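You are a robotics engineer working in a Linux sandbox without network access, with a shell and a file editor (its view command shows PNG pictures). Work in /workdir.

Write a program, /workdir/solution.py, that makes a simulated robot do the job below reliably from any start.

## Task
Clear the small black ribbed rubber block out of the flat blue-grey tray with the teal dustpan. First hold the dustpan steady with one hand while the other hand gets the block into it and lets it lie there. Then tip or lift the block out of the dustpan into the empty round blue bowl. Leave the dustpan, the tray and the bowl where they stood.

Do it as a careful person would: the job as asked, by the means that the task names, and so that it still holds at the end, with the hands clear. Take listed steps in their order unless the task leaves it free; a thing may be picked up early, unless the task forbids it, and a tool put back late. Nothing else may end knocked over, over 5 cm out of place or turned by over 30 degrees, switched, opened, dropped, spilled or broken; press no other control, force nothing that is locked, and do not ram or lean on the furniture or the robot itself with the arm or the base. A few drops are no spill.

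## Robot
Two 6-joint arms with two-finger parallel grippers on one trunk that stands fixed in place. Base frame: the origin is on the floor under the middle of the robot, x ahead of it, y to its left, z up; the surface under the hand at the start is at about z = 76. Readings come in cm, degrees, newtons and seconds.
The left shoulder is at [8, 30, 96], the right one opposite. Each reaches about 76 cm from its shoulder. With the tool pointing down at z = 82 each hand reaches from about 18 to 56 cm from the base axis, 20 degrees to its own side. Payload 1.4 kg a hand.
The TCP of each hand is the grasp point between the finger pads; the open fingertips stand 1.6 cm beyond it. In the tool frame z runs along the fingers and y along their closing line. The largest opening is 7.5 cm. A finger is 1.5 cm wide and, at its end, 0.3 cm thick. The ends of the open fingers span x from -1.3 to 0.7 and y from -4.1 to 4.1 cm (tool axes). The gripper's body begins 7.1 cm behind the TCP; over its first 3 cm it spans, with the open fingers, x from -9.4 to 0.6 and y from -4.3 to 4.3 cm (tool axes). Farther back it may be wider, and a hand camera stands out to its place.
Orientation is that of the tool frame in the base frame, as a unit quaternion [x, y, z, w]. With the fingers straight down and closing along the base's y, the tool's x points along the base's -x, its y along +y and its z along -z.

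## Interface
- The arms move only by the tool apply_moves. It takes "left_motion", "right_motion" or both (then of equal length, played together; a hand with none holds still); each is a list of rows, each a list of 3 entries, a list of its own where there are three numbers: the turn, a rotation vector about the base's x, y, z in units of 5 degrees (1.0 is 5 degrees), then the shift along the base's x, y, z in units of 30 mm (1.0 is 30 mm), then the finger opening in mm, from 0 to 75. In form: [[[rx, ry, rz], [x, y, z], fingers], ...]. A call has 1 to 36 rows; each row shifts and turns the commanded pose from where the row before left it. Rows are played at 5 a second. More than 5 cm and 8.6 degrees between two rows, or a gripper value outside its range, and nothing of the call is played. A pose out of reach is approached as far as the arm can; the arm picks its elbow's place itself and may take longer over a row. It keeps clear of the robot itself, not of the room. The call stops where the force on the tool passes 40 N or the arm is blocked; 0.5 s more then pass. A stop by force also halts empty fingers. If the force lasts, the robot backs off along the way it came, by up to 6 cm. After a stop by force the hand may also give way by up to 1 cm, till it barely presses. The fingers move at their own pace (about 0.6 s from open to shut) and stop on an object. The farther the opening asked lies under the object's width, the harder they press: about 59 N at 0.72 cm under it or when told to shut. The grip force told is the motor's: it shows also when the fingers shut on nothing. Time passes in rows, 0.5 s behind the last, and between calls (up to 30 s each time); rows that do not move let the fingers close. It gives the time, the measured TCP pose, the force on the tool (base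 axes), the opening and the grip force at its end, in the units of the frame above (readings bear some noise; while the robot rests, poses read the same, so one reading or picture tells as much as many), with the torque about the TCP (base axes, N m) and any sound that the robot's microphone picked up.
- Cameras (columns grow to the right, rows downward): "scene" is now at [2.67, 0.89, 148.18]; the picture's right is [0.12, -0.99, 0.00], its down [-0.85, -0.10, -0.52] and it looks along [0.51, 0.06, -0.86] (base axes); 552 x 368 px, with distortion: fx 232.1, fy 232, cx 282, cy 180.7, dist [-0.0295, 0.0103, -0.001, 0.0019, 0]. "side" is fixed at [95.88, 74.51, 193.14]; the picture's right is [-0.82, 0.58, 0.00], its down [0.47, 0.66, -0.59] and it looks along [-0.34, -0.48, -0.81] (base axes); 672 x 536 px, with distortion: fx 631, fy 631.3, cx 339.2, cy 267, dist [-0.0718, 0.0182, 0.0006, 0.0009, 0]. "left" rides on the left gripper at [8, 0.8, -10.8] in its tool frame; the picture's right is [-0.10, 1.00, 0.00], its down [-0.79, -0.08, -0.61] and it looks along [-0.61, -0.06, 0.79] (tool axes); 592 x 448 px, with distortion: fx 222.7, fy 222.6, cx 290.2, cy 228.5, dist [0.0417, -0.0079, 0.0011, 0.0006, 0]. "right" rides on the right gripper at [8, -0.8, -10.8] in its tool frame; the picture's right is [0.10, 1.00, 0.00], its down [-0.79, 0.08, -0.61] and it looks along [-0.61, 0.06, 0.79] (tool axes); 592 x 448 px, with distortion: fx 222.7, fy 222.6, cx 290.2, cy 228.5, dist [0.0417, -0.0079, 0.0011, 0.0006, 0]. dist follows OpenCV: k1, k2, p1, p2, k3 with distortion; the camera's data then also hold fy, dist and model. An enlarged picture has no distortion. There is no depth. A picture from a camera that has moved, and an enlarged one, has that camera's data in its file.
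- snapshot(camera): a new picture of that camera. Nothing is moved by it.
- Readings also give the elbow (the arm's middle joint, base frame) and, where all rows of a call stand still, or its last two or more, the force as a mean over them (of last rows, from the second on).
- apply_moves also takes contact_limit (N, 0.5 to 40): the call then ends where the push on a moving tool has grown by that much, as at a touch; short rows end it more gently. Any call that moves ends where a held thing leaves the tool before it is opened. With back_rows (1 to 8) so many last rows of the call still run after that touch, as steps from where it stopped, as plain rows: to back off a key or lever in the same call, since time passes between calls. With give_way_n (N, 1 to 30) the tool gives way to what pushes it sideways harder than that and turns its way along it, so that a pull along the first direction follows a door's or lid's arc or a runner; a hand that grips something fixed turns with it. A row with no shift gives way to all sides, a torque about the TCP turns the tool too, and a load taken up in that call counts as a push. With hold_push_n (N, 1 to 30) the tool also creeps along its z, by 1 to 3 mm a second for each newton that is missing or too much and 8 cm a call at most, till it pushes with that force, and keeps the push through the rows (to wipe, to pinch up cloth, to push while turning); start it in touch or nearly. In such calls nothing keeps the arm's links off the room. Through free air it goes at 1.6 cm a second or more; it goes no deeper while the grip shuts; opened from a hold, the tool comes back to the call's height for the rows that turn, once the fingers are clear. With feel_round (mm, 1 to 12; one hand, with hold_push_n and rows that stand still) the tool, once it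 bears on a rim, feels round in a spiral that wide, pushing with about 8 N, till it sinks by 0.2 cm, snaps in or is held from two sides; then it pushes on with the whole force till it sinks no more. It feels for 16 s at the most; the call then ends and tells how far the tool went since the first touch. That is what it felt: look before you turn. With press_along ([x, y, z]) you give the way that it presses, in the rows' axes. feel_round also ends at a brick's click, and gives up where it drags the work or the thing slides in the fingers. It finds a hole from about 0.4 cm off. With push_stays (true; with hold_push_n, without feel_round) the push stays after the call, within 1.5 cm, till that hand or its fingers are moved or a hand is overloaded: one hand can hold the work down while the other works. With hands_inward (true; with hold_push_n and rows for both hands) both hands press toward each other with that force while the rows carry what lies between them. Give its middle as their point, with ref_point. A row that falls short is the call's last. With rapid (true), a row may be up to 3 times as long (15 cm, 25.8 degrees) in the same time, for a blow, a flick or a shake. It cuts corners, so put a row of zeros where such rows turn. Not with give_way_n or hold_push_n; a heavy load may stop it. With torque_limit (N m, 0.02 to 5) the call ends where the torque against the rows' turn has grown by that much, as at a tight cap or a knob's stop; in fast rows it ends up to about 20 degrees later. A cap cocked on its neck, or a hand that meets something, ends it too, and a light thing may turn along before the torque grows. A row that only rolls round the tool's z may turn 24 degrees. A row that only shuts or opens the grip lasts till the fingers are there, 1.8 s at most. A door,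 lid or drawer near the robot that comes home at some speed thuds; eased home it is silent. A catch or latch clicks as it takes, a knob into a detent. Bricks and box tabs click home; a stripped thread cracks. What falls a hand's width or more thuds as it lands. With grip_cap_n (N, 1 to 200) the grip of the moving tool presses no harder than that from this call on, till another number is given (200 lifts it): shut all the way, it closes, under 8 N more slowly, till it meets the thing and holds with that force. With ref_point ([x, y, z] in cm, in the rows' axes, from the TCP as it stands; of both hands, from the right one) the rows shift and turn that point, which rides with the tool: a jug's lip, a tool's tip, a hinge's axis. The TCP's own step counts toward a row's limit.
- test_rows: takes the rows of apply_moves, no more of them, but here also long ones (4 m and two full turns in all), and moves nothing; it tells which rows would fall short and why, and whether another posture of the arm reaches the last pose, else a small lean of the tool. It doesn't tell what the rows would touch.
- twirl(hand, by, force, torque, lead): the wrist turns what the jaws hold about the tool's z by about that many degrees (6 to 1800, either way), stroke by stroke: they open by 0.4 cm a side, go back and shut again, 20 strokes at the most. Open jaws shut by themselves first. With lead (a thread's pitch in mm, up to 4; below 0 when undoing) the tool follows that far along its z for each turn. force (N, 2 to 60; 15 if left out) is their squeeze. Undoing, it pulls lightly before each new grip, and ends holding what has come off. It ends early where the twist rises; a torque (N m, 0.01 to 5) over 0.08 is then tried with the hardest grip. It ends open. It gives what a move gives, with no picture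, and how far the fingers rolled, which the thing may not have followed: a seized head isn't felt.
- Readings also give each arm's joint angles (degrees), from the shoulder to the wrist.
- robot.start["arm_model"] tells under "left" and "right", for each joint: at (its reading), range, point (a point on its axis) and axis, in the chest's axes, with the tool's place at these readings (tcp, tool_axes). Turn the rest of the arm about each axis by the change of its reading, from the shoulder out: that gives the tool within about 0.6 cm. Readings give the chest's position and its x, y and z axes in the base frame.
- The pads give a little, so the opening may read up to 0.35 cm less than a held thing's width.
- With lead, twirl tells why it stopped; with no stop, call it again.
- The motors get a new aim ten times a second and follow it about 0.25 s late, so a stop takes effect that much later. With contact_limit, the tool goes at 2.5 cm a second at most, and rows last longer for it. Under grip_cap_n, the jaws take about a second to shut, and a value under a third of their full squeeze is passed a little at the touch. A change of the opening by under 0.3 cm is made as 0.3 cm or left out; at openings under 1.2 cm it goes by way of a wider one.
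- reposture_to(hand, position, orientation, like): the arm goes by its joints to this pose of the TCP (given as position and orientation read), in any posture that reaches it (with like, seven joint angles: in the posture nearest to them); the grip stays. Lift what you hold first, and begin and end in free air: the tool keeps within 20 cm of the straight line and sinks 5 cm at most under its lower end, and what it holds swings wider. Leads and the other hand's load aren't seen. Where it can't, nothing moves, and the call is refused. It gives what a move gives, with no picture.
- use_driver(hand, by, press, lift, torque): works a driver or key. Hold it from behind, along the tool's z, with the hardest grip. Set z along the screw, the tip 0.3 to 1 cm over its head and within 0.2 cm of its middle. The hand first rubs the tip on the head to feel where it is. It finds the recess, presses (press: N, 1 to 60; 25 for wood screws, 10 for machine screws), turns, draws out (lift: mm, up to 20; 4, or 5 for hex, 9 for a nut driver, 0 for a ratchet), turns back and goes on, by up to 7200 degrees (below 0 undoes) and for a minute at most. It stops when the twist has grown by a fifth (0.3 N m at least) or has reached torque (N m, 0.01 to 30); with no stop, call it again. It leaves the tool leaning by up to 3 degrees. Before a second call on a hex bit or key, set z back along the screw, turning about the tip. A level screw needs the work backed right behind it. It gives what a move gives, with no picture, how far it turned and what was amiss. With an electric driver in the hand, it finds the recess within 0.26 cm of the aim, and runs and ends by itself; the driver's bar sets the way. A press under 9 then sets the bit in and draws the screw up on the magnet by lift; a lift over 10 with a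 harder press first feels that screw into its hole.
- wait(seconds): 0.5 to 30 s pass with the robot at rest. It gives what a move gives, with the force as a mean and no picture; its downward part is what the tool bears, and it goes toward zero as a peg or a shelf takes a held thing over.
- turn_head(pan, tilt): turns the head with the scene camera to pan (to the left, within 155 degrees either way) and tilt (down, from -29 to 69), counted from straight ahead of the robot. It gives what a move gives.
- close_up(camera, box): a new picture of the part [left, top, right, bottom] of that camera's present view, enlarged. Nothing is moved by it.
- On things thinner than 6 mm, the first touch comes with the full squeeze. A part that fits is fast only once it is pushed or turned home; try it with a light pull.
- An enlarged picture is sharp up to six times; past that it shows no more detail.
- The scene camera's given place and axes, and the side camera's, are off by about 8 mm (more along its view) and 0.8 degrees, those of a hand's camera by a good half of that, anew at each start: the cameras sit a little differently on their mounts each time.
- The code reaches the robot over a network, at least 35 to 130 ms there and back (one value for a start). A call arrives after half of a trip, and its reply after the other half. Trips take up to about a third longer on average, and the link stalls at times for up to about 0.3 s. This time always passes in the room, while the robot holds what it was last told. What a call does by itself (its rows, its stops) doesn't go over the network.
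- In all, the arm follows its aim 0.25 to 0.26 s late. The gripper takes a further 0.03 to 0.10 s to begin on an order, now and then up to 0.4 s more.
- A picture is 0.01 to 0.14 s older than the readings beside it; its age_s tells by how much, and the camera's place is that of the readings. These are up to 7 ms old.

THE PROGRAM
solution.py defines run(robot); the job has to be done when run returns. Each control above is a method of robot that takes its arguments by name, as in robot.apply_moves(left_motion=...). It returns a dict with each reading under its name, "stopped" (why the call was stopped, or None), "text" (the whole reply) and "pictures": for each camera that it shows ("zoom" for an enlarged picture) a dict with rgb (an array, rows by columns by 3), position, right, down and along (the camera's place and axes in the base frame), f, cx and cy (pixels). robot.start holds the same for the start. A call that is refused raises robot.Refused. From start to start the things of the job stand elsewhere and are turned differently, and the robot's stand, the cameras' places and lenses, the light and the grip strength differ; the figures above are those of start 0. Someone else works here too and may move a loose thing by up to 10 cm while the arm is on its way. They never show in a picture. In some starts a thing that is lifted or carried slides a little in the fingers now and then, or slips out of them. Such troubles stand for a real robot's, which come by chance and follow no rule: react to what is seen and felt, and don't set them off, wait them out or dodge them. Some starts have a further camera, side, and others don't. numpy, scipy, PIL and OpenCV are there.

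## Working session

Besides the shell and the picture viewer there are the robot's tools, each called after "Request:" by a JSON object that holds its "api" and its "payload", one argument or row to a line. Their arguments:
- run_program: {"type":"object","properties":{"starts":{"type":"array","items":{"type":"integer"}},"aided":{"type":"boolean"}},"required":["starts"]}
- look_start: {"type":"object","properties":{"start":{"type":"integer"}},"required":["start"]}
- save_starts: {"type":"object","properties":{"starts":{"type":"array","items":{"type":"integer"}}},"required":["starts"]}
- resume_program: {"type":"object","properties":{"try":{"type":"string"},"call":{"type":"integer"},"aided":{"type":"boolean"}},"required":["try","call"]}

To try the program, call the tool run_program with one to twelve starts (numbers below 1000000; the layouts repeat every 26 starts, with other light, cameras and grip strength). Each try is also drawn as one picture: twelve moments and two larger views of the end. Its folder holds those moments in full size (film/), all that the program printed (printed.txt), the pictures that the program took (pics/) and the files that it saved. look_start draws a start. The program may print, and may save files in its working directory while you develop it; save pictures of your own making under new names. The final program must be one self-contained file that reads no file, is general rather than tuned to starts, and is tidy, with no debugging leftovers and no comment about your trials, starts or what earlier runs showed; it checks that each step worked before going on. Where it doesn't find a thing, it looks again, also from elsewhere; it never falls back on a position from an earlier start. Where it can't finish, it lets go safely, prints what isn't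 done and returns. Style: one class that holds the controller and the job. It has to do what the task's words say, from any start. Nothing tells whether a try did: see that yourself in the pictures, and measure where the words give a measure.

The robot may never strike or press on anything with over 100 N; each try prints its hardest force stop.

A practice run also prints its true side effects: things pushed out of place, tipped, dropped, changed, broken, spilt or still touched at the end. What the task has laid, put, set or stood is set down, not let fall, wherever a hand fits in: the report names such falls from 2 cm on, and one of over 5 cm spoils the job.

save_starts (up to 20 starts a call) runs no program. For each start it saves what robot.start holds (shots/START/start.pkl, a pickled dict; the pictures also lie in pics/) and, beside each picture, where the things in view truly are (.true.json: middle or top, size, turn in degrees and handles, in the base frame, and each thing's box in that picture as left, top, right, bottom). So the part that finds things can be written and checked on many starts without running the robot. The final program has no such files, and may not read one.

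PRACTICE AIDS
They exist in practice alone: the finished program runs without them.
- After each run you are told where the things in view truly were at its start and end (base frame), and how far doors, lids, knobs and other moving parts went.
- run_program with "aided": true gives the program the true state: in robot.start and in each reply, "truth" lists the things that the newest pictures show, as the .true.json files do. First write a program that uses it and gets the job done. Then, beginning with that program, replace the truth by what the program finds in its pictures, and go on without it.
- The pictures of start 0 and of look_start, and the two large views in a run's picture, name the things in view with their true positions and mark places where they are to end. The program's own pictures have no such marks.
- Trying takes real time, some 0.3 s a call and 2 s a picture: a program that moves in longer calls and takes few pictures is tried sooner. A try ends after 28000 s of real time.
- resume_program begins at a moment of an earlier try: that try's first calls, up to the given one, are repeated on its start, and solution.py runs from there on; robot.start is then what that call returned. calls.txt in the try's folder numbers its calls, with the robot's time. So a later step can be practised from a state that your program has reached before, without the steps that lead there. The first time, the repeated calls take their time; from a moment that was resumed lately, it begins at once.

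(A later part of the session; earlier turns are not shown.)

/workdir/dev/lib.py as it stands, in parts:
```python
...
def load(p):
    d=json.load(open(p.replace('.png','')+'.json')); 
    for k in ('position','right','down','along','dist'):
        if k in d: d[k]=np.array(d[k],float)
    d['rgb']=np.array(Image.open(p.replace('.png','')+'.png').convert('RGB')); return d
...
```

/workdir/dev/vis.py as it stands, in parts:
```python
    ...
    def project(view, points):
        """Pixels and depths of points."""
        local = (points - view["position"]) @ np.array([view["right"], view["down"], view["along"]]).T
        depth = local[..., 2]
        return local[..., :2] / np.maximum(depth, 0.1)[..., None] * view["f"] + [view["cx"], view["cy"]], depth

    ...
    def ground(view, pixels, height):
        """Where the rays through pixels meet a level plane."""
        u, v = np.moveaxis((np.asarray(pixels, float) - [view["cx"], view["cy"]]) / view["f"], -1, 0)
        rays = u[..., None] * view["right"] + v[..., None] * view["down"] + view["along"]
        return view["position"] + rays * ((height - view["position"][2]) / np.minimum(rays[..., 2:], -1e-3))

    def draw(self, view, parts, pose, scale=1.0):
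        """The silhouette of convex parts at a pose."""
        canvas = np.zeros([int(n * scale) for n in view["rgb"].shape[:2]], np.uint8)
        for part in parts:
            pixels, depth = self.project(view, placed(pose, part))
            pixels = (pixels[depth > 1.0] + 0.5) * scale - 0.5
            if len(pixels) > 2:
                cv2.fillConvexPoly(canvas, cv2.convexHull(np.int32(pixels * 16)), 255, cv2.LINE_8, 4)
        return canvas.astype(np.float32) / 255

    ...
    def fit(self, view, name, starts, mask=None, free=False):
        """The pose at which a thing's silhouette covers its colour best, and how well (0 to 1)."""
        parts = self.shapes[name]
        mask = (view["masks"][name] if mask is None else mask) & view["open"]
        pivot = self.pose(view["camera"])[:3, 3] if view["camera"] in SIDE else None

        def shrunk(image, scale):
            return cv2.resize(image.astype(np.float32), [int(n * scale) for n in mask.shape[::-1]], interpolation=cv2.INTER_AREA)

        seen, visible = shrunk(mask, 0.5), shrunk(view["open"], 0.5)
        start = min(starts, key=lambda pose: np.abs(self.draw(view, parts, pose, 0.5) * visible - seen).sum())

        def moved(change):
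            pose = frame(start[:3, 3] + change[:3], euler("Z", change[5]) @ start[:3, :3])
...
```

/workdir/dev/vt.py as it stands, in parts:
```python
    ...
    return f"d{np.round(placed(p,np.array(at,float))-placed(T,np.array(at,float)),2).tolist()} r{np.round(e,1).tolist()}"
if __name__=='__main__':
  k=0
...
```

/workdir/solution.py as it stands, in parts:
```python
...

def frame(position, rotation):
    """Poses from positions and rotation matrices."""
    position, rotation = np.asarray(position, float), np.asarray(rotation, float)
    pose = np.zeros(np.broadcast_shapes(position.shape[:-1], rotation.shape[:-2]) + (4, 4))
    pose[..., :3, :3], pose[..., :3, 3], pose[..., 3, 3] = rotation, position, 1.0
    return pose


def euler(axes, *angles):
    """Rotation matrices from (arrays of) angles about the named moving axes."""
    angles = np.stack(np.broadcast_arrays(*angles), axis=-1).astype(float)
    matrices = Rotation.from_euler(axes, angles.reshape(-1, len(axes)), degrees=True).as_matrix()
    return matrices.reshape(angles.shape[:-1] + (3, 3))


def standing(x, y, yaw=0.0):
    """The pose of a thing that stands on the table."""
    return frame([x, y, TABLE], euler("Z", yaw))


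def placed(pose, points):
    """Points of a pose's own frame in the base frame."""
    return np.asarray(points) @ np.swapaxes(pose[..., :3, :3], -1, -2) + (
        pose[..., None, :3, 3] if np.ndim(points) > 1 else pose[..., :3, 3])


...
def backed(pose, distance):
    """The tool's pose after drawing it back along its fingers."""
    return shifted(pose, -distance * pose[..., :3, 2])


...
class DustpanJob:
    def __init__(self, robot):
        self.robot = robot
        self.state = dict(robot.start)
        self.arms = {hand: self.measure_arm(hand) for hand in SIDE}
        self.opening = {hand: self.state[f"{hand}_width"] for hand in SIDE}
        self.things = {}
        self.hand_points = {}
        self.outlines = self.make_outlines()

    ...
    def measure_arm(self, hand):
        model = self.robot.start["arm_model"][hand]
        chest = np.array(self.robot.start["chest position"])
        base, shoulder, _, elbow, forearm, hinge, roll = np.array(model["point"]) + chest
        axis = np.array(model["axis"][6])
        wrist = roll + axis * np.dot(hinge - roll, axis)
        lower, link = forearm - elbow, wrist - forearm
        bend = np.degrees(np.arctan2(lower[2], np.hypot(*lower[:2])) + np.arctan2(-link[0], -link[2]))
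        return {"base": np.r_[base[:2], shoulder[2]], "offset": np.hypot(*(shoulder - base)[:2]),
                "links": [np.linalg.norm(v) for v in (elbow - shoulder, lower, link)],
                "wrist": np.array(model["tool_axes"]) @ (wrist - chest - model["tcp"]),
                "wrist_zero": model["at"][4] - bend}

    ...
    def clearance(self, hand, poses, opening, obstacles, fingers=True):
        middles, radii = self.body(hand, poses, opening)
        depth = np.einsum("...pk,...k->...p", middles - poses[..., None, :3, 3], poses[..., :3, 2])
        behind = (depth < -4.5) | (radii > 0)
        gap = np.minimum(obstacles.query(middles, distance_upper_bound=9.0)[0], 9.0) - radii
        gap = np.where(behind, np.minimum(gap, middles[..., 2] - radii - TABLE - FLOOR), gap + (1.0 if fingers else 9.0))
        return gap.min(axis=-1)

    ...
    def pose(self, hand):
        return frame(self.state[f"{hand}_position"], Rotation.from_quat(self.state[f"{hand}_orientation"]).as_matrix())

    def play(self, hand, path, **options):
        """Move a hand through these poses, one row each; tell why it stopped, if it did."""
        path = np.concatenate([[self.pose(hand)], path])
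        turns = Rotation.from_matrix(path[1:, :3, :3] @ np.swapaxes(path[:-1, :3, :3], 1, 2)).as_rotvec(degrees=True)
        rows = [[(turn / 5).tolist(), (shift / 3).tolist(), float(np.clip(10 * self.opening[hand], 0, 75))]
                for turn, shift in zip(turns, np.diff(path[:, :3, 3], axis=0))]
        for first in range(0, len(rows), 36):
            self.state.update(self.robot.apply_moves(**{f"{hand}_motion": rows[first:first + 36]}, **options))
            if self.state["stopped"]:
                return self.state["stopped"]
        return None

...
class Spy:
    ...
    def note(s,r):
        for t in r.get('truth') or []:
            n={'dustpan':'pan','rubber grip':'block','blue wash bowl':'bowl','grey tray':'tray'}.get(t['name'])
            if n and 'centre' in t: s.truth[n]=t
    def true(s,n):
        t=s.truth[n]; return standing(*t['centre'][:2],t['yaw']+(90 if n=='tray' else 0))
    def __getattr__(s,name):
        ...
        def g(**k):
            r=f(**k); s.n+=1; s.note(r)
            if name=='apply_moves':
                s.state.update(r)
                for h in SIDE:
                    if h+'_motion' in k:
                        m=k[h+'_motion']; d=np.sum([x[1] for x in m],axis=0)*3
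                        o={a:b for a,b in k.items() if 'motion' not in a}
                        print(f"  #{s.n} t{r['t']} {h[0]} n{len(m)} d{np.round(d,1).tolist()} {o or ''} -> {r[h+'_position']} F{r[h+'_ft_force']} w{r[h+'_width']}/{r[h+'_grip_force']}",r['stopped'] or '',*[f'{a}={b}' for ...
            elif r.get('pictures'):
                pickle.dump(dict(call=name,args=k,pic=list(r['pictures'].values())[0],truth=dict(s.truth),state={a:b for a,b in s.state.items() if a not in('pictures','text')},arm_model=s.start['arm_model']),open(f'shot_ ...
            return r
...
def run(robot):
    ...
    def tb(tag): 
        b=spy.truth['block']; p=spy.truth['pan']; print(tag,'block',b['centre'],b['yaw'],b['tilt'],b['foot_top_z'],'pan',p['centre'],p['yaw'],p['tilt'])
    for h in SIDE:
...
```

View /tmp/a.png

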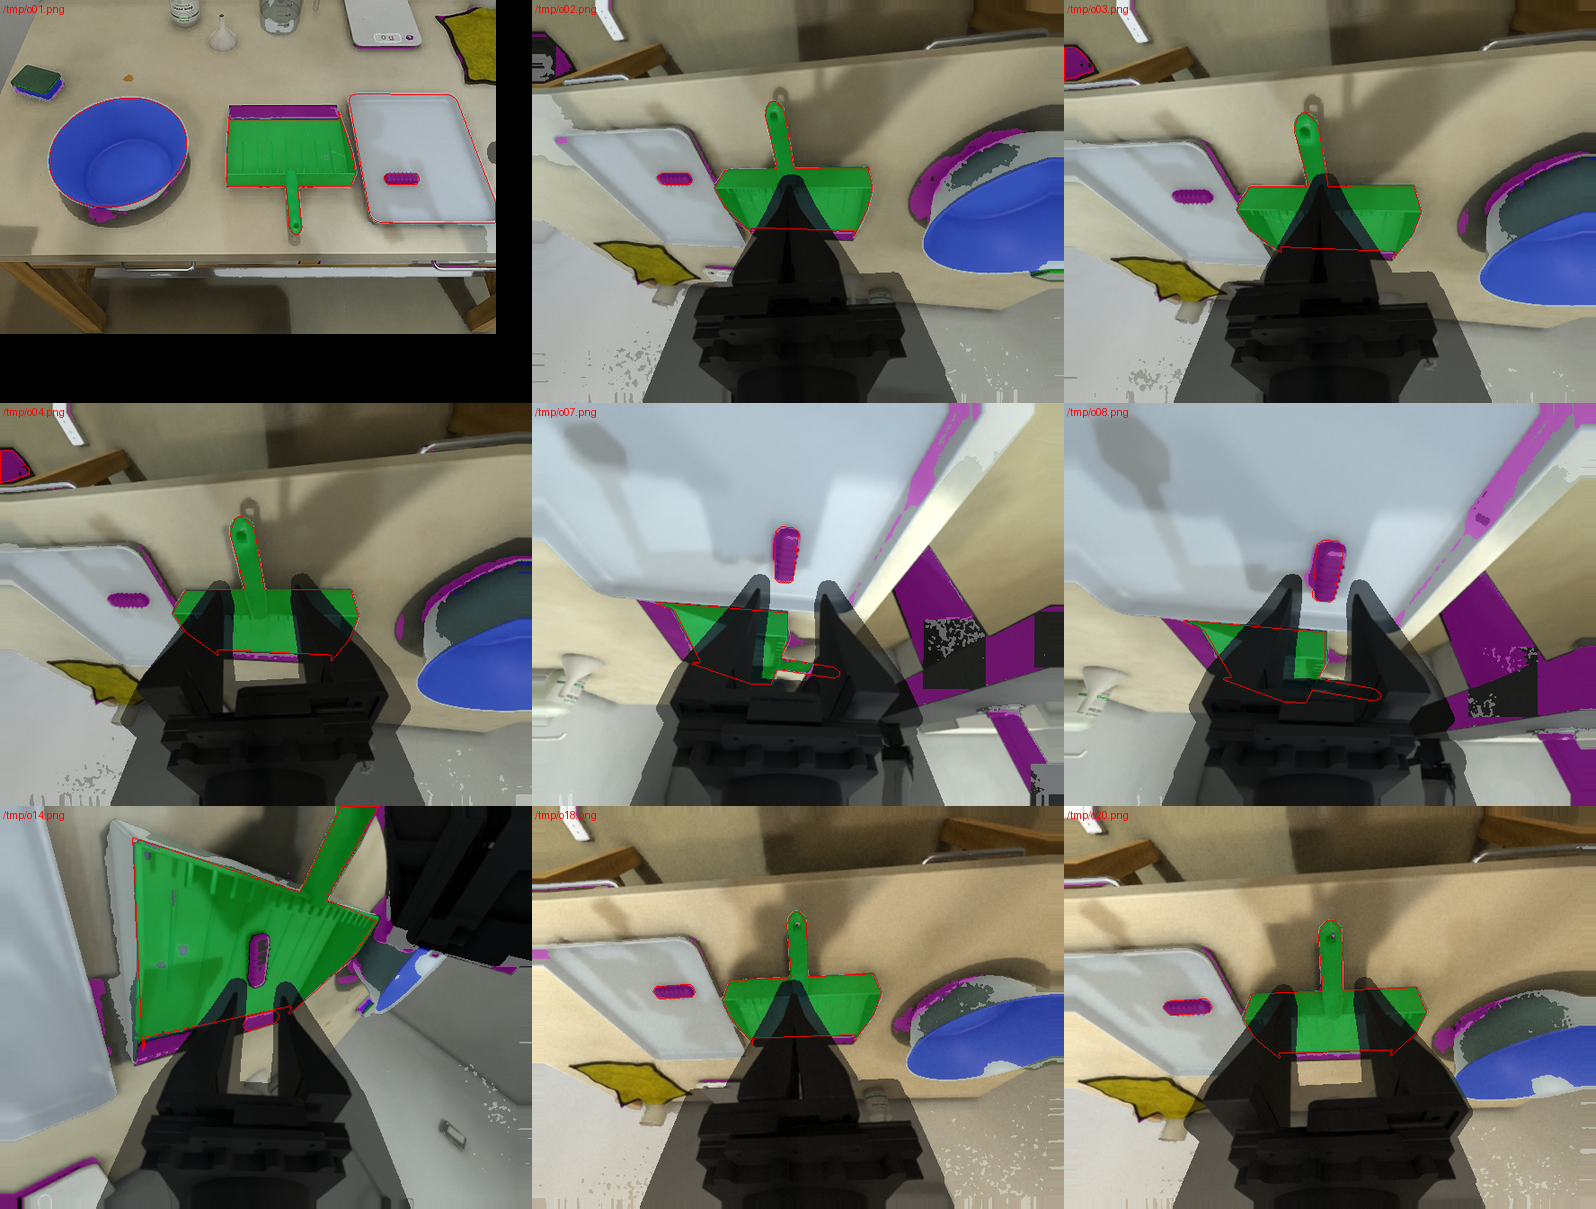

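```bash
cd /workdir; cat > dev/main.py <<'E'
"""Lay the rubber block from the tray into the held dustpan, then lift it into the bowl.

Lengths are in cm, angles in degrees, and poses are 4 x 4 matrices in the base frame.
The head camera gives the layout; the hand cameras give each thing relative to the fingers;
heights are felt by touch.
"""
import itertools
from collections import namedtuple

import cv2
import numpy as np
from scipy.spatial import cKDTree
from scipy.spatial.transform import Rotation

TABLE = 76.0
FLOOR = 0.5                     # height of the floors of the tray, the dustpan and the bowl

# The dustpan, in a frame under its middle with x toward the lip.
PAN_LIP, PAN_RUBBER, PAN_KNEE, PAN_BACK = 17.15, 12.65, 0.3, -4.4
PAN_HALF_WIDTH, PAN_WALL = 12.2, 4.8
PAN_FLOOR_MIDDLE = np.array([4.0, 0.0, FLOOR])
HANDLE_ROOT, HANDLE_END = np.array([-4.4, 0.0, 4.0]), np.array([-17.15, 0.0, 5.4])
HANDLE_RADIUS = 1.1
BOWL_HEIGHTS, BOWL_RADII = (0.7, 2.0, 9.3), (7.0, 8.7, 12.4)
TRAY_SIZE = np.array([32.0, 24.0, 2.2])
BLOCK_SIZE = np.array([6.6, 2.1, 1.6])
BLOCK_MIDDLE = np.array([0.0, 0.0, FLOOR + BLOCK_SIZE[2] / 2])

SIDE = {"left": 1.0, "right": -1.0}
DOWN = np.diag([-1.0, 1.0, -1.0])           # fingers down, hand camera on the robot's side
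GRIP_POINT = np.array([-0.3, 0.0, 0.8])     # in the tool frame, between the ends of the pads
HOVER, BOWL_HOVER = 8.0, 13.0
BLOCK_OPENING, RELEASE_OPENING, PAN_OPENING = 4.6, 3.2, 5.5
PAN_SQUEEZE, BLOCK_SQUEEZE = 25, 200
PITCHES, ROLLS = np.arange(-35.0, 21, 5), np.arange(-32.0, 33, 4)
GOOD_FIT = {"pan": 0.75, "bowl": 0.7, "tray": 0.6, "block": 0.6}

Grip = namedtuple("Grip", "cost pose point yaw pitch roll")


class Unfinished(Exception):
    """The job can't be carried on."""


def frame(position, rotation):
    """Poses from positions and rotation matrices."""
    position, rotation = np.asarray(position, float), np.asarray(rotation, float)
    pose = np.zeros(np.broadcast_shapes(position.shape[:-1], rotation.shape[:-2]) + (4, 4))
    pose[..., :3, :3], pose[..., :3, 3], pose[..., 3, 3] = rotation, position, 1.0
    return pose


def euler(axes, *angles):
    """Rotation matrices from (arrays of) angles about the named moving axes."""
    result = np.eye(3)
    for axis, angle in zip(axes, angles):
        k = "XYZ".index(axis)
        i, j = (k + 1) % 3, (k + 2) % 3
        turn = np.zeros(np.shape(angle) + (3, 3))
        turn[..., k, k] = 1.0
        turn[..., i, i] = turn[..., j, j] = np.cos(np.radians(angle))
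        turn[..., j, i] = np.sin(np.radians(angle))
        turn[..., i, j] = -turn[..., j, i]
        result = result @ turn
    return result


def standing(x, y, yaw=0.0):
    """The pose of a thing that stands on the table."""
    return frame([x, y, TABLE], euler("Z", yaw))


def placed(pose, points):
    """Points of a pose's own frame in the base frame."""
    origin = pose[..., None, :3, 3] if np.ndim(points) > 1 else pose[..., :3, 3]
    return np.asarray(points, float) @ np.swapaxes(pose[..., :3, :3], -1, -2) + origin


def shifted(pose, shift):
    return frame(pose[..., :3, 3] + shift, pose[..., :3, :3])


def backed(pose, distance):
    """The tool's pose after drawing it back along its fingers."""
    return shifted(pose, -distance * pose[..., :3, 2])


def yaw_of(pose):
    return np.degrees(np.arctan2(pose[1, 0], pose[0, 0]))


def apart(first, second):
    """The level distance between two poses."""
    return np.linalg.norm(first[:2, 3] - second[:2, 3])


def grid(*values):
    return np.array(list(itertools.product(*values)), float)


def ring(radius, height, count):
    angle = np.linspace(0, 2 * np.pi, count, endpoint=False)
    return np.stack([radius * np.cos(angle), radius * np.sin(angle), np.full(count, height)], axis=1)


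def wired(part, step):
    """Points along all lines between a part's corners, at most a step apart."""
    return np.vstack([np.linspace(a, b, int(np.linalg.norm(b - a) / step) + 2)
                      for a, b in itertools.combinations(part, 2)])


def cloud(parts, step):
    """Points spread over parts, about a step apart."""
    points = np.vstack([wired(part, step) for part in parts])
    return points[np.unique(np.round(points / step), axis=0, return_index=True)[1]]


class DustpanJob:
    """The controller of both arms, their sight, and the job."""

    def __init__(self, robot):
        self.robot = robot
        self.state = dict(robot.start)
        self.arms = {hand: self.measure_arm(hand) for hand in SIDE}
        self.aim = {hand: self.pose(hand) for hand in SIDE}
        self.opening = {hand: self.width(hand) for hand in SIDE}
        self.silhouettes, self.edges = self.make_shapes()
        self.hand_balls = {}
        self.table_colours = {camera: self.table_colour(robot.start["pictures"][camera])
                              for camera in ("scene", *SIDE)}
        self.things = {}
        self.scene_box = None
        self.picker = self.holder = None
        self.pan_pull = np.zeros(3)

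    # ------------------------------------------------------------------ shapes

    @staticmethod
    def make_shapes():
        """For each thing, the convex parts that show its colour, and points on what a hand could hit."""
        w = PAN_HALF_WIDTH
        walls = [grid([PAN_BACK], [-w, w], [0, PAN_WALL])]
        walls += [np.array([[PAN_BACK, y, 0], [PAN_BACK, y, PAN_WALL], [PAN_KNEE, y, PAN_WALL],
                            [PAN_RUBBER + 2, y, 0.6], [PAN_RUBBER + 2, y, 0.2]]) for y in (-w, w)]
        floor = grid([PAN_BACK, PAN_RUBBER], [-w, w], [0.4])
        comb = grid([PAN_BACK + 1.5], [-w, w], [PAN_WALL - 0.8])
        section = ring(HANDLE_RADIUS, 0, 10)[:, [2, 0, 1]]
        handle = np.vstack([HANDLE_ROOT + section, HANDLE_END + [1.2, 0, -0.1] + section, HANDLE_END + 0.4 * section])
        x, y, z = TRAY_SIZE / [2, 2, 1]
        tray = np.vstack([corner + ring(2.0, 0, 12) for corner in grid([2 - x, x - 2], [2 - y, y - 2], [z])])
        rim = [grid([-x, x], [side], [z]) for side in (-y, y)] + [grid([side], [-y, y], [z]) for side in (-x, x)]
        x, y, z = BLOCK_SIZE / 2
        block = np.vstack([BLOCK_MIDDLE + grid([-a, a], [-b, b], [-c, c])
                           for a, b, c in ((x, y - 0.5, z - 0.45), (x - 0.5, y, z - 0.4), (x - 0.5, y - 0.4, z))])
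        bowl = [ring(np.interp(z, BOWL_HEIGHTS, BOWL_RADII), z, 72) for z in np.linspace(2, BOWL_HEIGHTS[-1], 8)]
        silhouettes = {"pan": [wired(part, 2.0) for part in walls + [floor]] + [handle],
                       "tray": [tray], "bowl": bowl[-1:], "block": [block]}
        edges = {"pan": cloud(walls + [comb, handle], 0.8), "tray": cloud(rim, 0.6), "bowl": np.vstack(bowl)}
        return silhouettes, edges

    @staticmethod
    def hand_parts(opening):
        """The gripper's plate and fingers as convex parts in the tool frame."""
        parts = [grid([-9.4, -0.3], [-4.5, 4.5], [-6.3, -9.0])]
        for side in (-1, 1):
            inner = side * opening / 2
            tip = grid([-1.1, 0.6], [inner, inner + side * 0.3], [1.6])
            waist = grid([-2.5, 0.6], [inner, inner + side * 1.0], [-1.5])
            root = grid([-9.0, 0.0], [inner, inner + side * 2.6], [-5.6, -7.1])
            parts += [np.vstack([tip, waist]), np.vstack([waist, root])]
        return parts

    def body(self, hand, poses, opening):
        """The hand and its arm at these tool poses as balls: their middles and radii."""
        key = (hand, round(opening, 1))
        if key not in self.hand_balls:
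            skin = cloud(self.hand_parts(opening), 1.4)
            stalk = np.linspace([-1.5, 0, -15.0], [8.6, 0.8 * SIDE[hand], -11.6], 6)
            motor = np.linspace([-4.4, 0, -10.0], [-4.4, 0, -17.0], 3)
            self.hand_balls[key] = np.vstack([skin, stalk, motor]), np.r_[np.zeros(len(skin)), [0.7] * 5, 1.7, [3.4] * 3]
        middles, radii = self.hand_balls[key]
        joints = self.joints(hand, poses)[0]
        _, elbow, forearm, wrist = self.chain(hand, joints)
        bulge = wrist + 6.5 * euler("ZY", joints[..., 0], joints[..., 3])[..., 0]
        arm = [np.linspace(elbow, forearm, 7, axis=-2), np.linspace(wrist, bulge, 2, axis=-2)]
        return np.concatenate([placed(poses, middles), *arm], axis=-2), np.r_[radii, [4.3] * 9]

    # ------------------------------------------------------------------ kinematics

    def measure_arm(self, hand):
        """Link lengths and offsets from the robot's own arm model."""
        model = self.robot.start["arm_model"][hand]
        chest = np.array(self.robot.start["chest position"])
        base, shoulder, _, elbow, forearm, hinge, roll = np.array(model["point"]) + chest
        axis = np.array(model["axis"][6])
        wrist = roll + axis * np.dot(hinge - roll, axis)
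        lower, link = forearm - elbow, wrist - forearm
        bend = np.degrees(np.arctan2(lower[2], np.hypot(*lower[:2])) + np.arctan2(-link[0], -link[2]))
        return {"base": np.r_[base[:2], shoulder[2]], "offset": np.hypot(*(shoulder - base)[:2]),
                "links": [np.linalg.norm(part) for part in (elbow - shoulder, lower, link)],
                "wrist": np.array(model["tool_axes"]) @ (wrist - chest - model["tcp"]),
                "wrist_zero": model["at"][4] - bend}

    def joints(self, hand, poses):
        """The arm's angles at tool poses, and whether it reaches them with some room to spare."""
        arm = self.arms[hand]
        upper, lower, link = arm["links"]
        x, y, z = np.moveaxis(placed(poses, arm["wrist"]) - arm["base"], -1, 0)
        bearing = np.degrees(np.arctan2(y, x))
        local = euler("Z", -bearing) @ poses[..., :3, :3] @ DOWN
        pitch = np.arctan2(local[..., 0, 2], local[..., 2, 2])
        swing = -np.arcsin(np.clip(local[..., 1, 2], -1, 1))
        twist = np.arctan2(local[..., 1, 0], local[..., 1, 1])
        out, up = np.hypot(x, y) - arm["offset"] + link * np.sin(pitch), z + link * np.cos(pitch)
        span, rise = np.hypot(out, up), np.arctan2(up, out)
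        first = rise + np.arccos(np.clip((span ** 2 + upper ** 2 - lower ** 2) / (2 * span * upper), -1, 1))
        second = rise - np.arccos(np.clip((span ** 2 + lower ** 2 - upper ** 2) / (2 * span * lower), -1, 1))
        angles = np.stack([bearing, *np.degrees([first, second, pitch, swing, twist])], axis=-1)
        wrist = arm["wrist_zero"] + angles[..., 2] + angles[..., 3]
        reached = ((span > 15) & (span < upper + lower - 1.6) & (np.abs(wrist) < 82)
                   & (np.abs(angles[..., 4]) < 78) & (np.abs(angles[..., 5]) < 106))
        return angles, reached

    def chain(self, hand, joints):
        """Where the shoulder, the elbow, the forearm's end and the wrist lie."""
        arm = self.arms[hand]
        bearing, first, second, pitch = np.moveaxis(joints[..., :4], -1, 0)
        points = [arm["base"]]
        for length, rise in zip([arm["offset"], *arm["links"]], (0.0, first, second, -90 - pitch)):
            points.append(points[-1] + length * euler("ZY", bearing, -rise)[..., 0])
        return points[1:]

    def tool_at(self, hand, joints):
        rotation = euler("ZYXZ", *np.moveaxis(joints[..., [0, 3, 4, 5]], -1, 0)) @ DOWN
        return frame(self.chain(hand, joints)[-1] - rotation @ self.arms[hand]["wrist"], rotation)

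    # ------------------------------------------------------------------ planning

    def obstacles(self, hand, things=None, other_pose=None):
        """A search tree of all that a hand has to keep clear of, the other arm included."""
        things = {**self.things, **(things or {})}
        other = "left" if hand == "right" else "right"
        middles, radii = self.body(other, self.pose(other) if other_pose is None else other_pose, self.width(other))
        ways = np.vstack([grid(*[(-1, 1)] * 3) / np.sqrt(3), np.eye(3), -np.eye(3)])
        clouds = [(middles[:, None] + (radii[:, None, None] + 1.0) * ways).reshape(-1, 3)]
        clouds += [placed(things[name], points) for name, points in self.edges.items() if name in things]
        return cKDTree(np.vstack(clouds))

    def clearance(self, hand, poses, opening, obstacles, fingers_may_touch=False):
        """The least room round the hand at each pose; the fingers need less than the rest."""
        middles, radii = self.body(hand, poses, opening)
        depth = np.einsum("...pk,...k->...p", middles - poses[..., None, :3, 3], poses[..., :3, 2])
        fingers = (depth > -4.5) & (radii == 0)
        room = np.minimum(obstacles.query(middles, distance_upper_bound=9.0)[0], 9.0) - radii
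        above = middles[..., 2] - radii - TABLE - FLOOR
        return np.where(fingers, room + (9.0 if fingers_may_touch else 1.0), np.minimum(room, above)).min(axis=-1)

    def reachable_grips(self, hand, points, yaws, pitches=PITCHES, rolls=ROLLS, hover=HOVER):
        """All grips at the points that the arm reaches, cheapest first, as a Grip of arrays.

        Yaw is the direction of the gripped bar, pitch the lean along it, and roll the lean across it.
        """
        index, yaw, pitch, roll = (a.ravel() for a in np.meshgrid(np.arange(len(points)), yaws, pitches, rolls))
        point, rotation = np.asarray(points)[index], euler("ZXY", yaw, roll, pitch) @ DOWN
        poses = frame(point - rotation @ GRIP_POINT, rotation)
        joints, reached = self.joints(hand, poses)
        cost = (roll / 18) ** 2 + (pitch / 28) ** 2 + (joints[:, 5] / 150) ** 2
        order = np.flatnonzero(reached & self.joints(hand, backed(poses, hover))[1])
        order = order[np.argsort(cost[order])]
        return Grip(*(column[order] for column in (cost, poses, point, yaw, pitch, roll)))

    def clearest(self, hand, grips, opening, obstacles, extra=0.0, fingers_may_touch=False):
        """The best of these grips once the room round the hand is counted in, or None."""
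        cost = grips.cost + extra
        order = np.argsort(cost)
        best = None
        for first in range(0, min(len(order), 1200), 16):
            batch = order[first:first + 16]
            if best and cost[batch[0]] >= best.cost:
                break
            room = self.clearance(hand, grips.pose[batch], opening, obstacles, fingers_may_touch)
            total = np.where(room > 0.7, cost[batch] + np.maximum(3.2 - room, 0) ** 2, np.inf)
            k = np.argmin(total)
            if total[k] < (best.cost if best else np.inf):
                best = Grip(total[k], *(column[batch[k]] for column in grips[1:]))
        return best

    def plan_hold(self, pan, pull):
        """A grip on the dustpan that allows this pull and leaves its floor free: by the handle, else by a wall."""
        handle = [HANDLE_ROOT + share * (HANDLE_END - HANDLE_ROOT) for share in (0.6, 0.35)]
        wall = [[x, y, FLOOR + 1.3] for x in (0.5, 3.5, 6.5, 9.0) for y in (-PAN_HALF_WIDTH, PAN_HALF_WIDTH)]
        moved = shifted(pan, pull)
        obstacles = self.obstacles(self.holder, {"pan": pan})
        for points, rolls in ((handle, ROLLS[2:-2]), (wall, [0.0])):
            grips = self.reachable_grips(self.holder, placed(pan, points), yaw_of(pan) + np.array([0, 180]),
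                                         np.arange(-45.0, 46, 5), rolls)
            pulled = shifted(grips.pose, pull)
            reached = self.joints(self.holder, pulled)[1] & self.joints(self.holder, backed(pulled, HOVER))[1]
            middles, radii = self.body(self.holder, pulled, 2.0)
            room = (np.linalg.norm(middles[..., :2] - placed(moved, PAN_FLOOR_MIDDLE)[:2], axis=-1) - radii).min(axis=-1)
            extra = np.where(reached, (np.maximum(14 - room, 0) / 3.5) ** 2, np.inf)
            grip = self.clearest(self.holder, grips, PAN_OPENING, obstacles, extra, fingers_may_touch=True)
            if grip:
                return grip
        return None

    def possible_pulls(self, pan):
        """Shifts of the dustpan toward the robot that keep it on the bench and off the tray and the bowl."""
        others = np.vstack([placed(self.things[name], self.edges[name]) for name in ("tray", "bowl")])
        others = cKDTree(others[others[:, 2] < TABLE + PAN_WALL + 1, :2])
        outline = placed(pan, np.vstack([self.edges["pan"], wired(grid([PAN_LIP], [-1, 1], [0]) * [1, PAN_HALF_WIDTH, 1], 1)]))
        longest = placed(pan, PAN_FLOOR_MIDDLE)[0] - 7.0 - others.data[:, 0].min()
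        room = others.query(outline[:, :2])[0].min()
        pulls = [np.zeros(3)]
        for length in np.linspace(0, longest, 4)[1:] if longest > 3 else ():
            options = []
            for aside in (0, 1.5, -1.5, 3, -3, 5, -5):
                way = np.linspace(0, 1, 6)[1:, None, None] * [-length, aside]
                gaps = others.query(outline[:, :2] + way)[0].min(axis=1)
                if gaps.min() > min(room, 1.5) - 0.5:
                    options.append((0.1 * abs(aside) - min(gaps[-1], 3.0), aside))
            if options:
                pulls.append(np.array([-length, min(options)[1], 0.0]))
        return pulls

    def plan_pan(self, pan, pulls):
        """How to hold the dustpan, how far to draw it near, and where the block is to lie for both hands."""
        options = []
        for pull in pulls:
            hold = self.plan_hold(pan, pull)
            if hold is None:
                continue
            moved = shifted(pan, pull)
            scenes = (self.obstacles(self.picker, {"pan": moved}, shifted(hold.pose, pull)),
                      self.obstacles(self.holder, {"pan": moved}, self.parking(self.picker)))
            effort = 1.0 + 0.03 * np.linalg.norm(pull) if pull.any() else 0.0
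            for spot in grid([3.0, 5.0, 7.0], [-5.0, -2.5, 0.0, 2.5, 5.0], [BLOCK_MIDDLE[2]]):
                for yaw in range(0, 180, 20):
                    grips = [self.reachable_grips(hand, [placed(moved, spot)], [yaw, yaw + 180], PITCHES[1::2], ROLLS[::2])
                             for hand in (self.picker, self.holder)]
                    if all(len(g.cost) for g in grips):
                        bound = effort + grips[0].cost[0] + grips[1].cost[0]
                        options.append((bound, effort, grips, scenes, (hold, pull, spot, yaw)))
        best_cost, best = np.inf, None
        for bound, effort, grips, scenes, plan in sorted(options, key=lambda option: option[0]):
            if bound >= best_cost:
                break
            lay = self.clearest(self.picker, grips[0], RELEASE_OPENING, scenes[0])
            take = lay and self.clearest(self.holder, grips[1], BLOCK_OPENING, scenes[1])
            if take and effort + lay.cost + take.cost < best_cost:
                best_cost, best = effort + lay.cost + take.cost, plan
        if best is None:
            raise Unfinished("the dustpan stands where the hands can't both work on it")
        return best

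    def plan_lay(self, hand, target, pitch):
        """The best way to lay the block, held at this pitch, at one of the target's points and yaws."""
        points, yaws, hover = target
        grips = self.reachable_grips(hand, points, yaws, pitch + np.array([-10, -5, 0, 5, 10]), ROLLS, hover)
        extra = ((grips.pitch - pitch) / 12) ** 2 + (np.linalg.norm(grips.point - points[0], axis=1) / 6) ** 2
        return self.clearest(hand, grips, RELEASE_OPENING, self.obstacles(hand), extra)

    def plan_take(self, hand, block, lay_costs):
        """The best grip on the block and the opening for it, given what each pitch costs at laying it down."""
        grips = self.reachable_grips(hand, placed(block, BLOCK_MIDDLE + grid([0, -1.2, 1.2], [0], [0])),
                                     yaw_of(block) + np.array([0, 180]))
        extra = np.interp(grips.pitch, PITCHES, lay_costs) + np.linalg.norm(grips.point[:, :2] - block[:2, 3], axis=1)
        obstacles = self.obstacles(hand)
        options = []
        for opening, cost in ((BLOCK_OPENING, 0.0), (RELEASE_OPENING + 0.2, 1.5)):
            grip = self.clearest(hand, grips, opening, obstacles, extra + cost)
            if grip:
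                options.append((grip, opening))
        if not options:
            raise Unfinished("the block lies where the hand can't take it")
        return min(options, key=lambda option: option[0].cost)

    @staticmethod
    def parking(hand):
        return frame([28.0, 40.0 * SIDE[hand], TABLE + 20], DOWN)

    # ------------------------------------------------------------------ motion

    def pose(self, hand):
        return frame(self.state[f"{hand}_position"], Rotation.from_quat(self.state[f"{hand}_orientation"]).as_matrix())

    def width(self, hand):
        return self.state[f"{hand}_width"]

    def play(self, hand, path, **options):
        """Lead a hand's aim through these poses, one row each; tell whether it went all the way."""
        path = np.concatenate([[self.aim[hand]], path])
        turns = Rotation.from_matrix(path[1:, :3, :3] @ np.swapaxes(path[:-1, :3, :3], 1, 2)).as_rotvec(degrees=True)
        rows = [[(turn / 5).tolist(), (shift / 3).tolist(), float(np.clip(10 * self.opening[hand], 0, 75))]
                for turn, shift in zip(turns, np.diff(path[:, :3, 3], axis=0))]
        for first in range(0, len(rows), 36):
            self.state.update(self.robot.apply_moves(**{f"{hand}_motion": rows[first:first + 36]}, **options))
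            if self.state["stopped"]:
                self.aim[hand] = self.pose(hand)
                return False
        self.aim[hand] = path[-1]
        return True

    def glide(self, hand, goal, step=2.0):
        """Lead the aim straight to a pose."""
        start = self.aim[hand]
        shift = goal[:3, 3] - start[:3, 3]
        turn = Rotation.from_matrix(goal[:3, :3] @ start[:3, :3].T).as_rotvec(degrees=True)
        count = int(max(np.linalg.norm(shift) / step, np.linalg.norm(turn) / 5)) + 1
        share = np.arange(1, count + 1)[:, None] / count
        rotations = Rotation.from_rotvec(share * turn, degrees=True).as_matrix() @ start[:3, :3]
        return self.play(hand, frame(start[:3, 3] + share * shift, rotations))

    def steer(self, hand, goal, step=2.0, tries=3):
        """Bring the tool itself, which trails its aim, straight to a pose."""
        for attempt in range(tries):
            error = goal[:3, 3] - self.pose(hand)[:3, 3]
            if attempt and np.linalg.norm(error) < 0.3:
                break
            if not self.glide(hand, frame(self.aim[hand][:3, 3] + error, goal[:3, :3]), step):
                return False
        return True

    def travel(self, hand, goal):
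        """Go to a pose by way of the joints, arching over whatever stands in the way."""
        obstacles = self.obstacles(hand)
        start, end = self.joints(hand, np.array([self.aim[hand], goal]))[0]
        share = np.linspace(0, 1, 41)[:, None]
        arch = np.minimum(1, 1.6 * np.sin(np.pi * share)) * [0, 1, 1, -1, 0, 0]

        def lack_of_room(lift):
            poses = self.tool_at(hand, start + share * (end - start) + lift * arch)
            room = self.clearance(hand, poses, self.opening[hand], obstacles)
            room = np.minimum(room, obstacles.query(placed(poses, GRIP_POINT))[0] - 2.0)
            return (np.maximum(3.5 - room, 0) ** 2).sum() + 0.2 * lift

        joints = start + share * (end - start) + min((0, 2, 4, 7, 10, 14), key=lack_of_room) * arch
        poses = self.tool_at(hand, joints)
        turns = Rotation.from_matrix(poses[1:, :3, :3] @ np.swapaxes(poses[:-1, :3, :3], 1, 2)).magnitude()
        rows = np.maximum(np.linalg.norm(np.diff(poses[:, :3, 3], axis=0), axis=1) / 2.6, np.degrees(turns) / 6.5)
        rows = np.r_[0, np.cumsum(rows + 1e-6)]
        marks = np.linspace(0, rows[-1], int(rows[-1]) + 2)[1:]
        joints = np.stack([np.interp(marks, rows, column) for column in joints.T], axis=1)
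        return self.play(hand, np.concatenate([self.tool_at(hand, joints[:-1]), [goal]]))

    def touch_down(self, hand, goal):
        """Lower the tool until it rests lightly on the floor that is expected at the goal."""
        if not self.steer(hand, shifted(goal, [0, 0, 2.2]), tries=1):
            return False
        stalls = 0
        for _ in range(12):
            before = self.pose(hand)[:3, 3]
            sideways = 0.0 if stalls else np.clip(0.7 * (goal[:3, 3] - before), -0.6, 0.6)
            if not self.glide(hand, shifted(self.aim[hand], sideways * np.array([1, 1, 0]) + [0, 0, -0.6])):
                return False
            height = self.pose(hand)[2, 3]
            stalls = stalls + 1 if before[2] - height < 0.15 else 0
            if stalls == (2 if height < goal[2, 3] + 0.9 else 4):
                self.glide(hand, shifted(self.aim[hand], [0, 0, 0.6 * stalls - 0.3]))
                return height < goal[2, 3] + 1.5
        return False

    def fingers(self, hand, opening, **options):
        self.opening[hand] = opening
        self.play(hand, [self.aim[hand]] * 3, **options)
        return self.width(hand)

    def withdraw(self, hand, distance=HOVER):
        """Lift off the floor, then draw back along the fingers."""
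        pose = self.pose(hand)
        return self.play(hand, np.concatenate([shifted(pose, grid([0], [0], [0.3, 1.2])),
                                               [backed(shifted(pose, [0, 0, 1.0]), d)
                                                for d in np.linspace(0, distance - 0.5, int(distance / 2) + 1)[1:]]]))

    def park(self, hand):
        for _ in range(2):
            if apart(self.aim[hand], self.parking(hand)) < 1.0 or self.travel(hand, self.parking(hand)):
                return
        raise Unfinished(f"the {hand} arm is blocked")

    # ------------------------------------------------------------------ sight

    @staticmethod
    def project(view, points):
        """Pixels and depths of points."""
        local = (points - view["position"]) @ np.array([view["right"], view["down"], view["along"]]).T
        depth = local[..., 2]
        return local[..., :2] / np.maximum(depth, 0.1)[..., None] * view["f"] + [view["cx"], view["cy"]], depth

    @staticmethod
    def ground(view, pixels, height):
        """Where the rays through pixels meet a level plane."""
        u, v = np.moveaxis((np.asarray(pixels, float) - [view["cx"], view["cy"]]) / view["f"], -1, 0)
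        rays = u[..., None] * view["right"] + v[..., None] * view["down"] + view["along"]
        return view["position"] + rays * ((height - view["position"][2]) / np.minimum(rays[..., 2:], -1e-3))

    def draw(self, view, parts, pose, scale=1.0):
        """The silhouette of convex parts at a pose."""
        canvas = np.zeros([int(n * scale) for n in view["rgb"].shape[:2]], np.uint8)
        for part in parts:
            pixels, depth = self.project(view, placed(pose, part))
            pixels = (pixels[depth > 1.0] + 0.5) * scale - 0.5
            if len(pixels) > 2:
                cv2.fillConvexPoly(canvas, cv2.convexHull(np.int32(pixels * 16)), 1, cv2.LINE_8, 4)
        return canvas.astype(np.float32)

    @staticmethod
    def colours(rgb):
        """The logs of green over red, of blue over green, and of green."""
        red, green, blue = cv2.split(np.log(cv2.GaussianBlur(rgb.astype(np.float32), (0, 0), 1.0) + 4))
        return green - red, blue - green, green

    def table_colour(self, view):
        """The bench top's colour in a camera, against which all other colours are judged."""
        pixels, depth = self.project(view, grid(np.linspace(42, 78, 40), np.linspace(-50, 50, 80), [TABLE]))
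        seen = (depth > 1) & np.all((pixels >= 0) & (pixels < view["rgb"].shape[1::-1]), axis=1)
        u, v = pixels[seen].astype(int).T
        samples = np.stack([channel[v, u] for channel in self.colours(view["rgb"])], axis=1)
        samples = samples[samples[:, 2] > np.percentile(samples[:, 2], 90) - 0.6]
        coolness = samples[:, 0] + samples[:, 1]
        return np.median(samples[coolness < np.percentile(coolness, 10) + 0.2, :2], axis=0)

    def look(self, camera):
        """A new picture, ready for finding things: of the bench for the head, else the hand's whole view."""
        if camera in SIDE:
            return self.prepare(camera, self.robot.snapshot(camera=camera)["pictures"][camera])
        if self.scene_box is None:
            self.robot.turn_head(pan=0, tilt=55)
            picture = self.robot.snapshot(camera=camera)["pictures"][camera]
            pixels = self.project(picture, grid([34, 86], [-54, 54], [TABLE]))[0]
            self.scene_box = np.clip([pixels.min(axis=0), pixels.max(axis=0)], 0, picture["rgb"].shape[1::-1])
        box = [int(edge) for edge in self.scene_box.ravel()]
        return self.prepare(camera, self.robot.close_up(camera=camera, box=box)["pictures"]["zoom"])

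    def prepare(self, camera, picture):
        """Undo a picture's distortion, and add what the robot leaves open in it and each thing's colour mask."""
        view = dict(picture, camera=camera)
        if "dist" in picture:
            lens, plain = (np.array([[view["f"], 0, view["cx"]], [0, fy, view["cy"]], [0, 0, 1]])
                           for fy in (view["fy"], view["f"]))
            maps = cv2.initUndistortRectifyMap(lens, np.array(view["dist"]), None, plain,
                                               view["rgb"].shape[1::-1], cv2.CV_32FC1)
            view["rgb"] = cv2.remap(view["rgb"], *maps, cv2.INTER_LINEAR, borderMode=cv2.BORDER_REPLICATE)
        hidden = np.zeros(view["rgb"].shape[:2], np.float32)
        for hand in SIDE:
            hidden += self.draw(view, self.hand_parts(self.width(hand)), self.pose(hand))
            if hand != camera:
                middles, radii = self.body(hand, self.pose(hand), self.width(hand))
                for pixel, depth, radius in zip(*self.project(view, middles), radii):
                    if 0 < radius < depth:
                        cv2.circle(hidden, np.int32(pixel).tolist(), int(view["f"] * (radius + 1) / depth), 1, -1)
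        view["open"] = cv2.dilate(hidden, cv2.getStructuringElement(cv2.MORPH_ELLIPSE, (17, 17))) == 0

        cyan, blue, light = self.colours(view["rgb"])
        cyan, blue = cyan - self.table_colours[camera][0], blue - self.table_colours[camera][1]
        kernel = np.ones((int(view["f"] * 5.0 / max(view["position"][2] - TABLE, 14)) | 1,) * 2, np.uint8)
        dark = cv2.morphologyEx(light, cv2.MORPH_BLACKHAT, kernel)
        dull = cv2.morphologyEx(np.clip(cyan, 0.15, 0.55), cv2.MORPH_BLACKHAT, kernel)
        view["masks"] = {"pan": (cyan > 0.27) & (cyan - blue > 0.24) & (blue > -0.08),
                         "bowl": (cyan > 0.25) & (cyan - blue < 0.24) & (blue > 0.22),
                         "tray": (cyan + blue > 0.2) & (cyan > 0.07) & (cyan < 0.27) & (dark < 0.9),
                         "block": (dark + 1.6 * dull > 0.8) & (cyan < 0.33) & (blue > 0.0)}
        return view

    def fit(self, view, name, starts, mask=None):
        """The pose at which a thing's silhouette covers its colour best, and how well (0 to 1).

        Large things in a hand's camera are also fitted in height and lean: that takes up the
        difference between the hand's true pose and its reading.
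        """
        parts = self.silhouettes[name]
        mask = (view["masks"][name] if mask is None else mask) & view["open"]
        free = view["camera"] in SIDE and name in ("pan", "bowl")
        pivot = self.pose(view["camera"])[:3, 3] if free else np.zeros(3)

        def shrunk(scale):
            return [cv2.resize(image.astype(np.float32), [int(n * scale) for n in mask.shape[::-1]],
                               interpolation=cv2.INTER_AREA) for image in (mask, view["open"])]

        def moved(change):
            lean = euler("XY", *change[3:5])
            return frame(pivot - lean @ pivot, lean) @ frame(start[:3, 3] + change[:3], euler("Z", change[5]) @ start[:3, :3])

        def misfit(change):
            return cv2.GaussianBlur(self.draw(view, parts, moved(change), scale) * visible - seen, (0, 0), blur).ravel()

        seen, visible = shrunk(0.5)
        start = min(starts, key=lambda pose: np.abs(self.draw(view, parts, pose, 0.5) * visible - seen).sum())
        size = np.sqrt(mask.sum() + 1)
        used = [0, 1] + ([2, 3, 4] if free else []) + ([] if name == "bowl" else [5])
        steps = np.diag([0.25, 0.25, 0.25, 1.0, 1.0, 4.0 if name == "block" else 1.2])[used]
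        spread = np.array([30, 30, 0.5, 2.5, 2.5, 90])[used]
        change = np.zeros(6)
        for scale, blur, stride in ((0.5, size / 30, 2.5), (1.0, 1.5, 0.8)):
            seen, visible = shrunk(scale)
            prior = (scale * max(size / 20, 2) / spread) ** 2
            for _ in range(8):
                slopes = np.array([(misfit(change + step) - misfit(change - step)) / (2 * step.sum())
                                   for step in stride * steps], float)
                update = np.linalg.solve(slopes @ slopes.T + np.diag(prior), slopes @ misfit(change) + prior * change[used])
                change[used] -= update
                if np.all(np.abs(update) < 0.15 * stride * steps.sum(axis=1)):
                    break
        drawn = (self.draw(view, parts, moved(change)) > 0) & view["open"]
        near = cv2.dilate(drawn.astype(np.uint8), np.ones((int(size / 3) + 3,) * 2, np.uint8)) > 0
        return moved(change), (drawn & mask).sum() / max((drawn | mask & near).sum(), 1)

    def find(self, view, name, near=None, within=np.inf):
        """Search a picture for a patch of a thing's colour and shape; its pose, or None."""
        height = TABLE + (BOWL_HEIGHTS[-1] if name == "bowl" else 1.4)
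        mask = (view["masks"][name] & view["open"]).astype(np.uint8)
        for operation in (cv2.MORPH_CLOSE, cv2.MORPH_OPEN):
            mask = cv2.morphologyEx(mask, operation, np.ones((3, 3), np.uint8))
        best_score, best = -np.inf, None
        for contour in cv2.findContours(mask, cv2.RETR_EXTERNAL, cv2.CHAIN_APPROX_SIMPLE)[0]:
            outline = self.ground(view, contour[:, 0], height)[:, :2].astype(np.float32)
            (x, y), sides, angle = cv2.minAreaRect(outline)
            distance = 0.0 if near is None else apart(standing(x, y), near)
            if name == "block":
                cut_off = contour.min() == 0 or np.any(contour.max(axis=0) + 1 == mask.shape[::-1])
                likely = 4.0 < max(sides) < 11 and 1.2 < min(sides) < 5.5 and not cut_off
            else:
                likely = 170 < cv2.contourArea(outline) < 1100
            if not (likely and 28 < x < 85 and abs(y) < 58 and distance < within):
                continue
            turns = {"pan": range(0, 360, 15), "tray": range(0, 180, 15), "block": (-20, 0, 20), "bowl": [0]}[name]
            starts = [standing(x, y, angle + 90 * (sides[1] > sides[0]) + turn) for turn in turns]
            pose, quality = self.fit(view, name, starts, cv2.drawContours(np.zeros_like(mask), [contour], 0, 1, -1) > 0)
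            score = quality - 0.01 * distance + (0.2 if name == "block" and self.resting_place(pose) else 0.0)
            if quality > GOOD_FIT[name] and score > best_score:
                best_score, best = score, pose
        return best

    def refind(self, hand, name):
        """The dustpan or the bowl in a hand's camera, near where it was last seen; its pose, or None."""
        last = self.things[name]
        starts = [standing(last[0, 3] + x, last[1, 3] + y, yaw_of(last)) for x, y in grid(*[np.arange(-12, 13, 3)] * 2)]
        pose, quality = self.fit(self.look(hand), name, starts)
        return pose if quality > GOOD_FIT[name] else None

    def resting_place(self, block):
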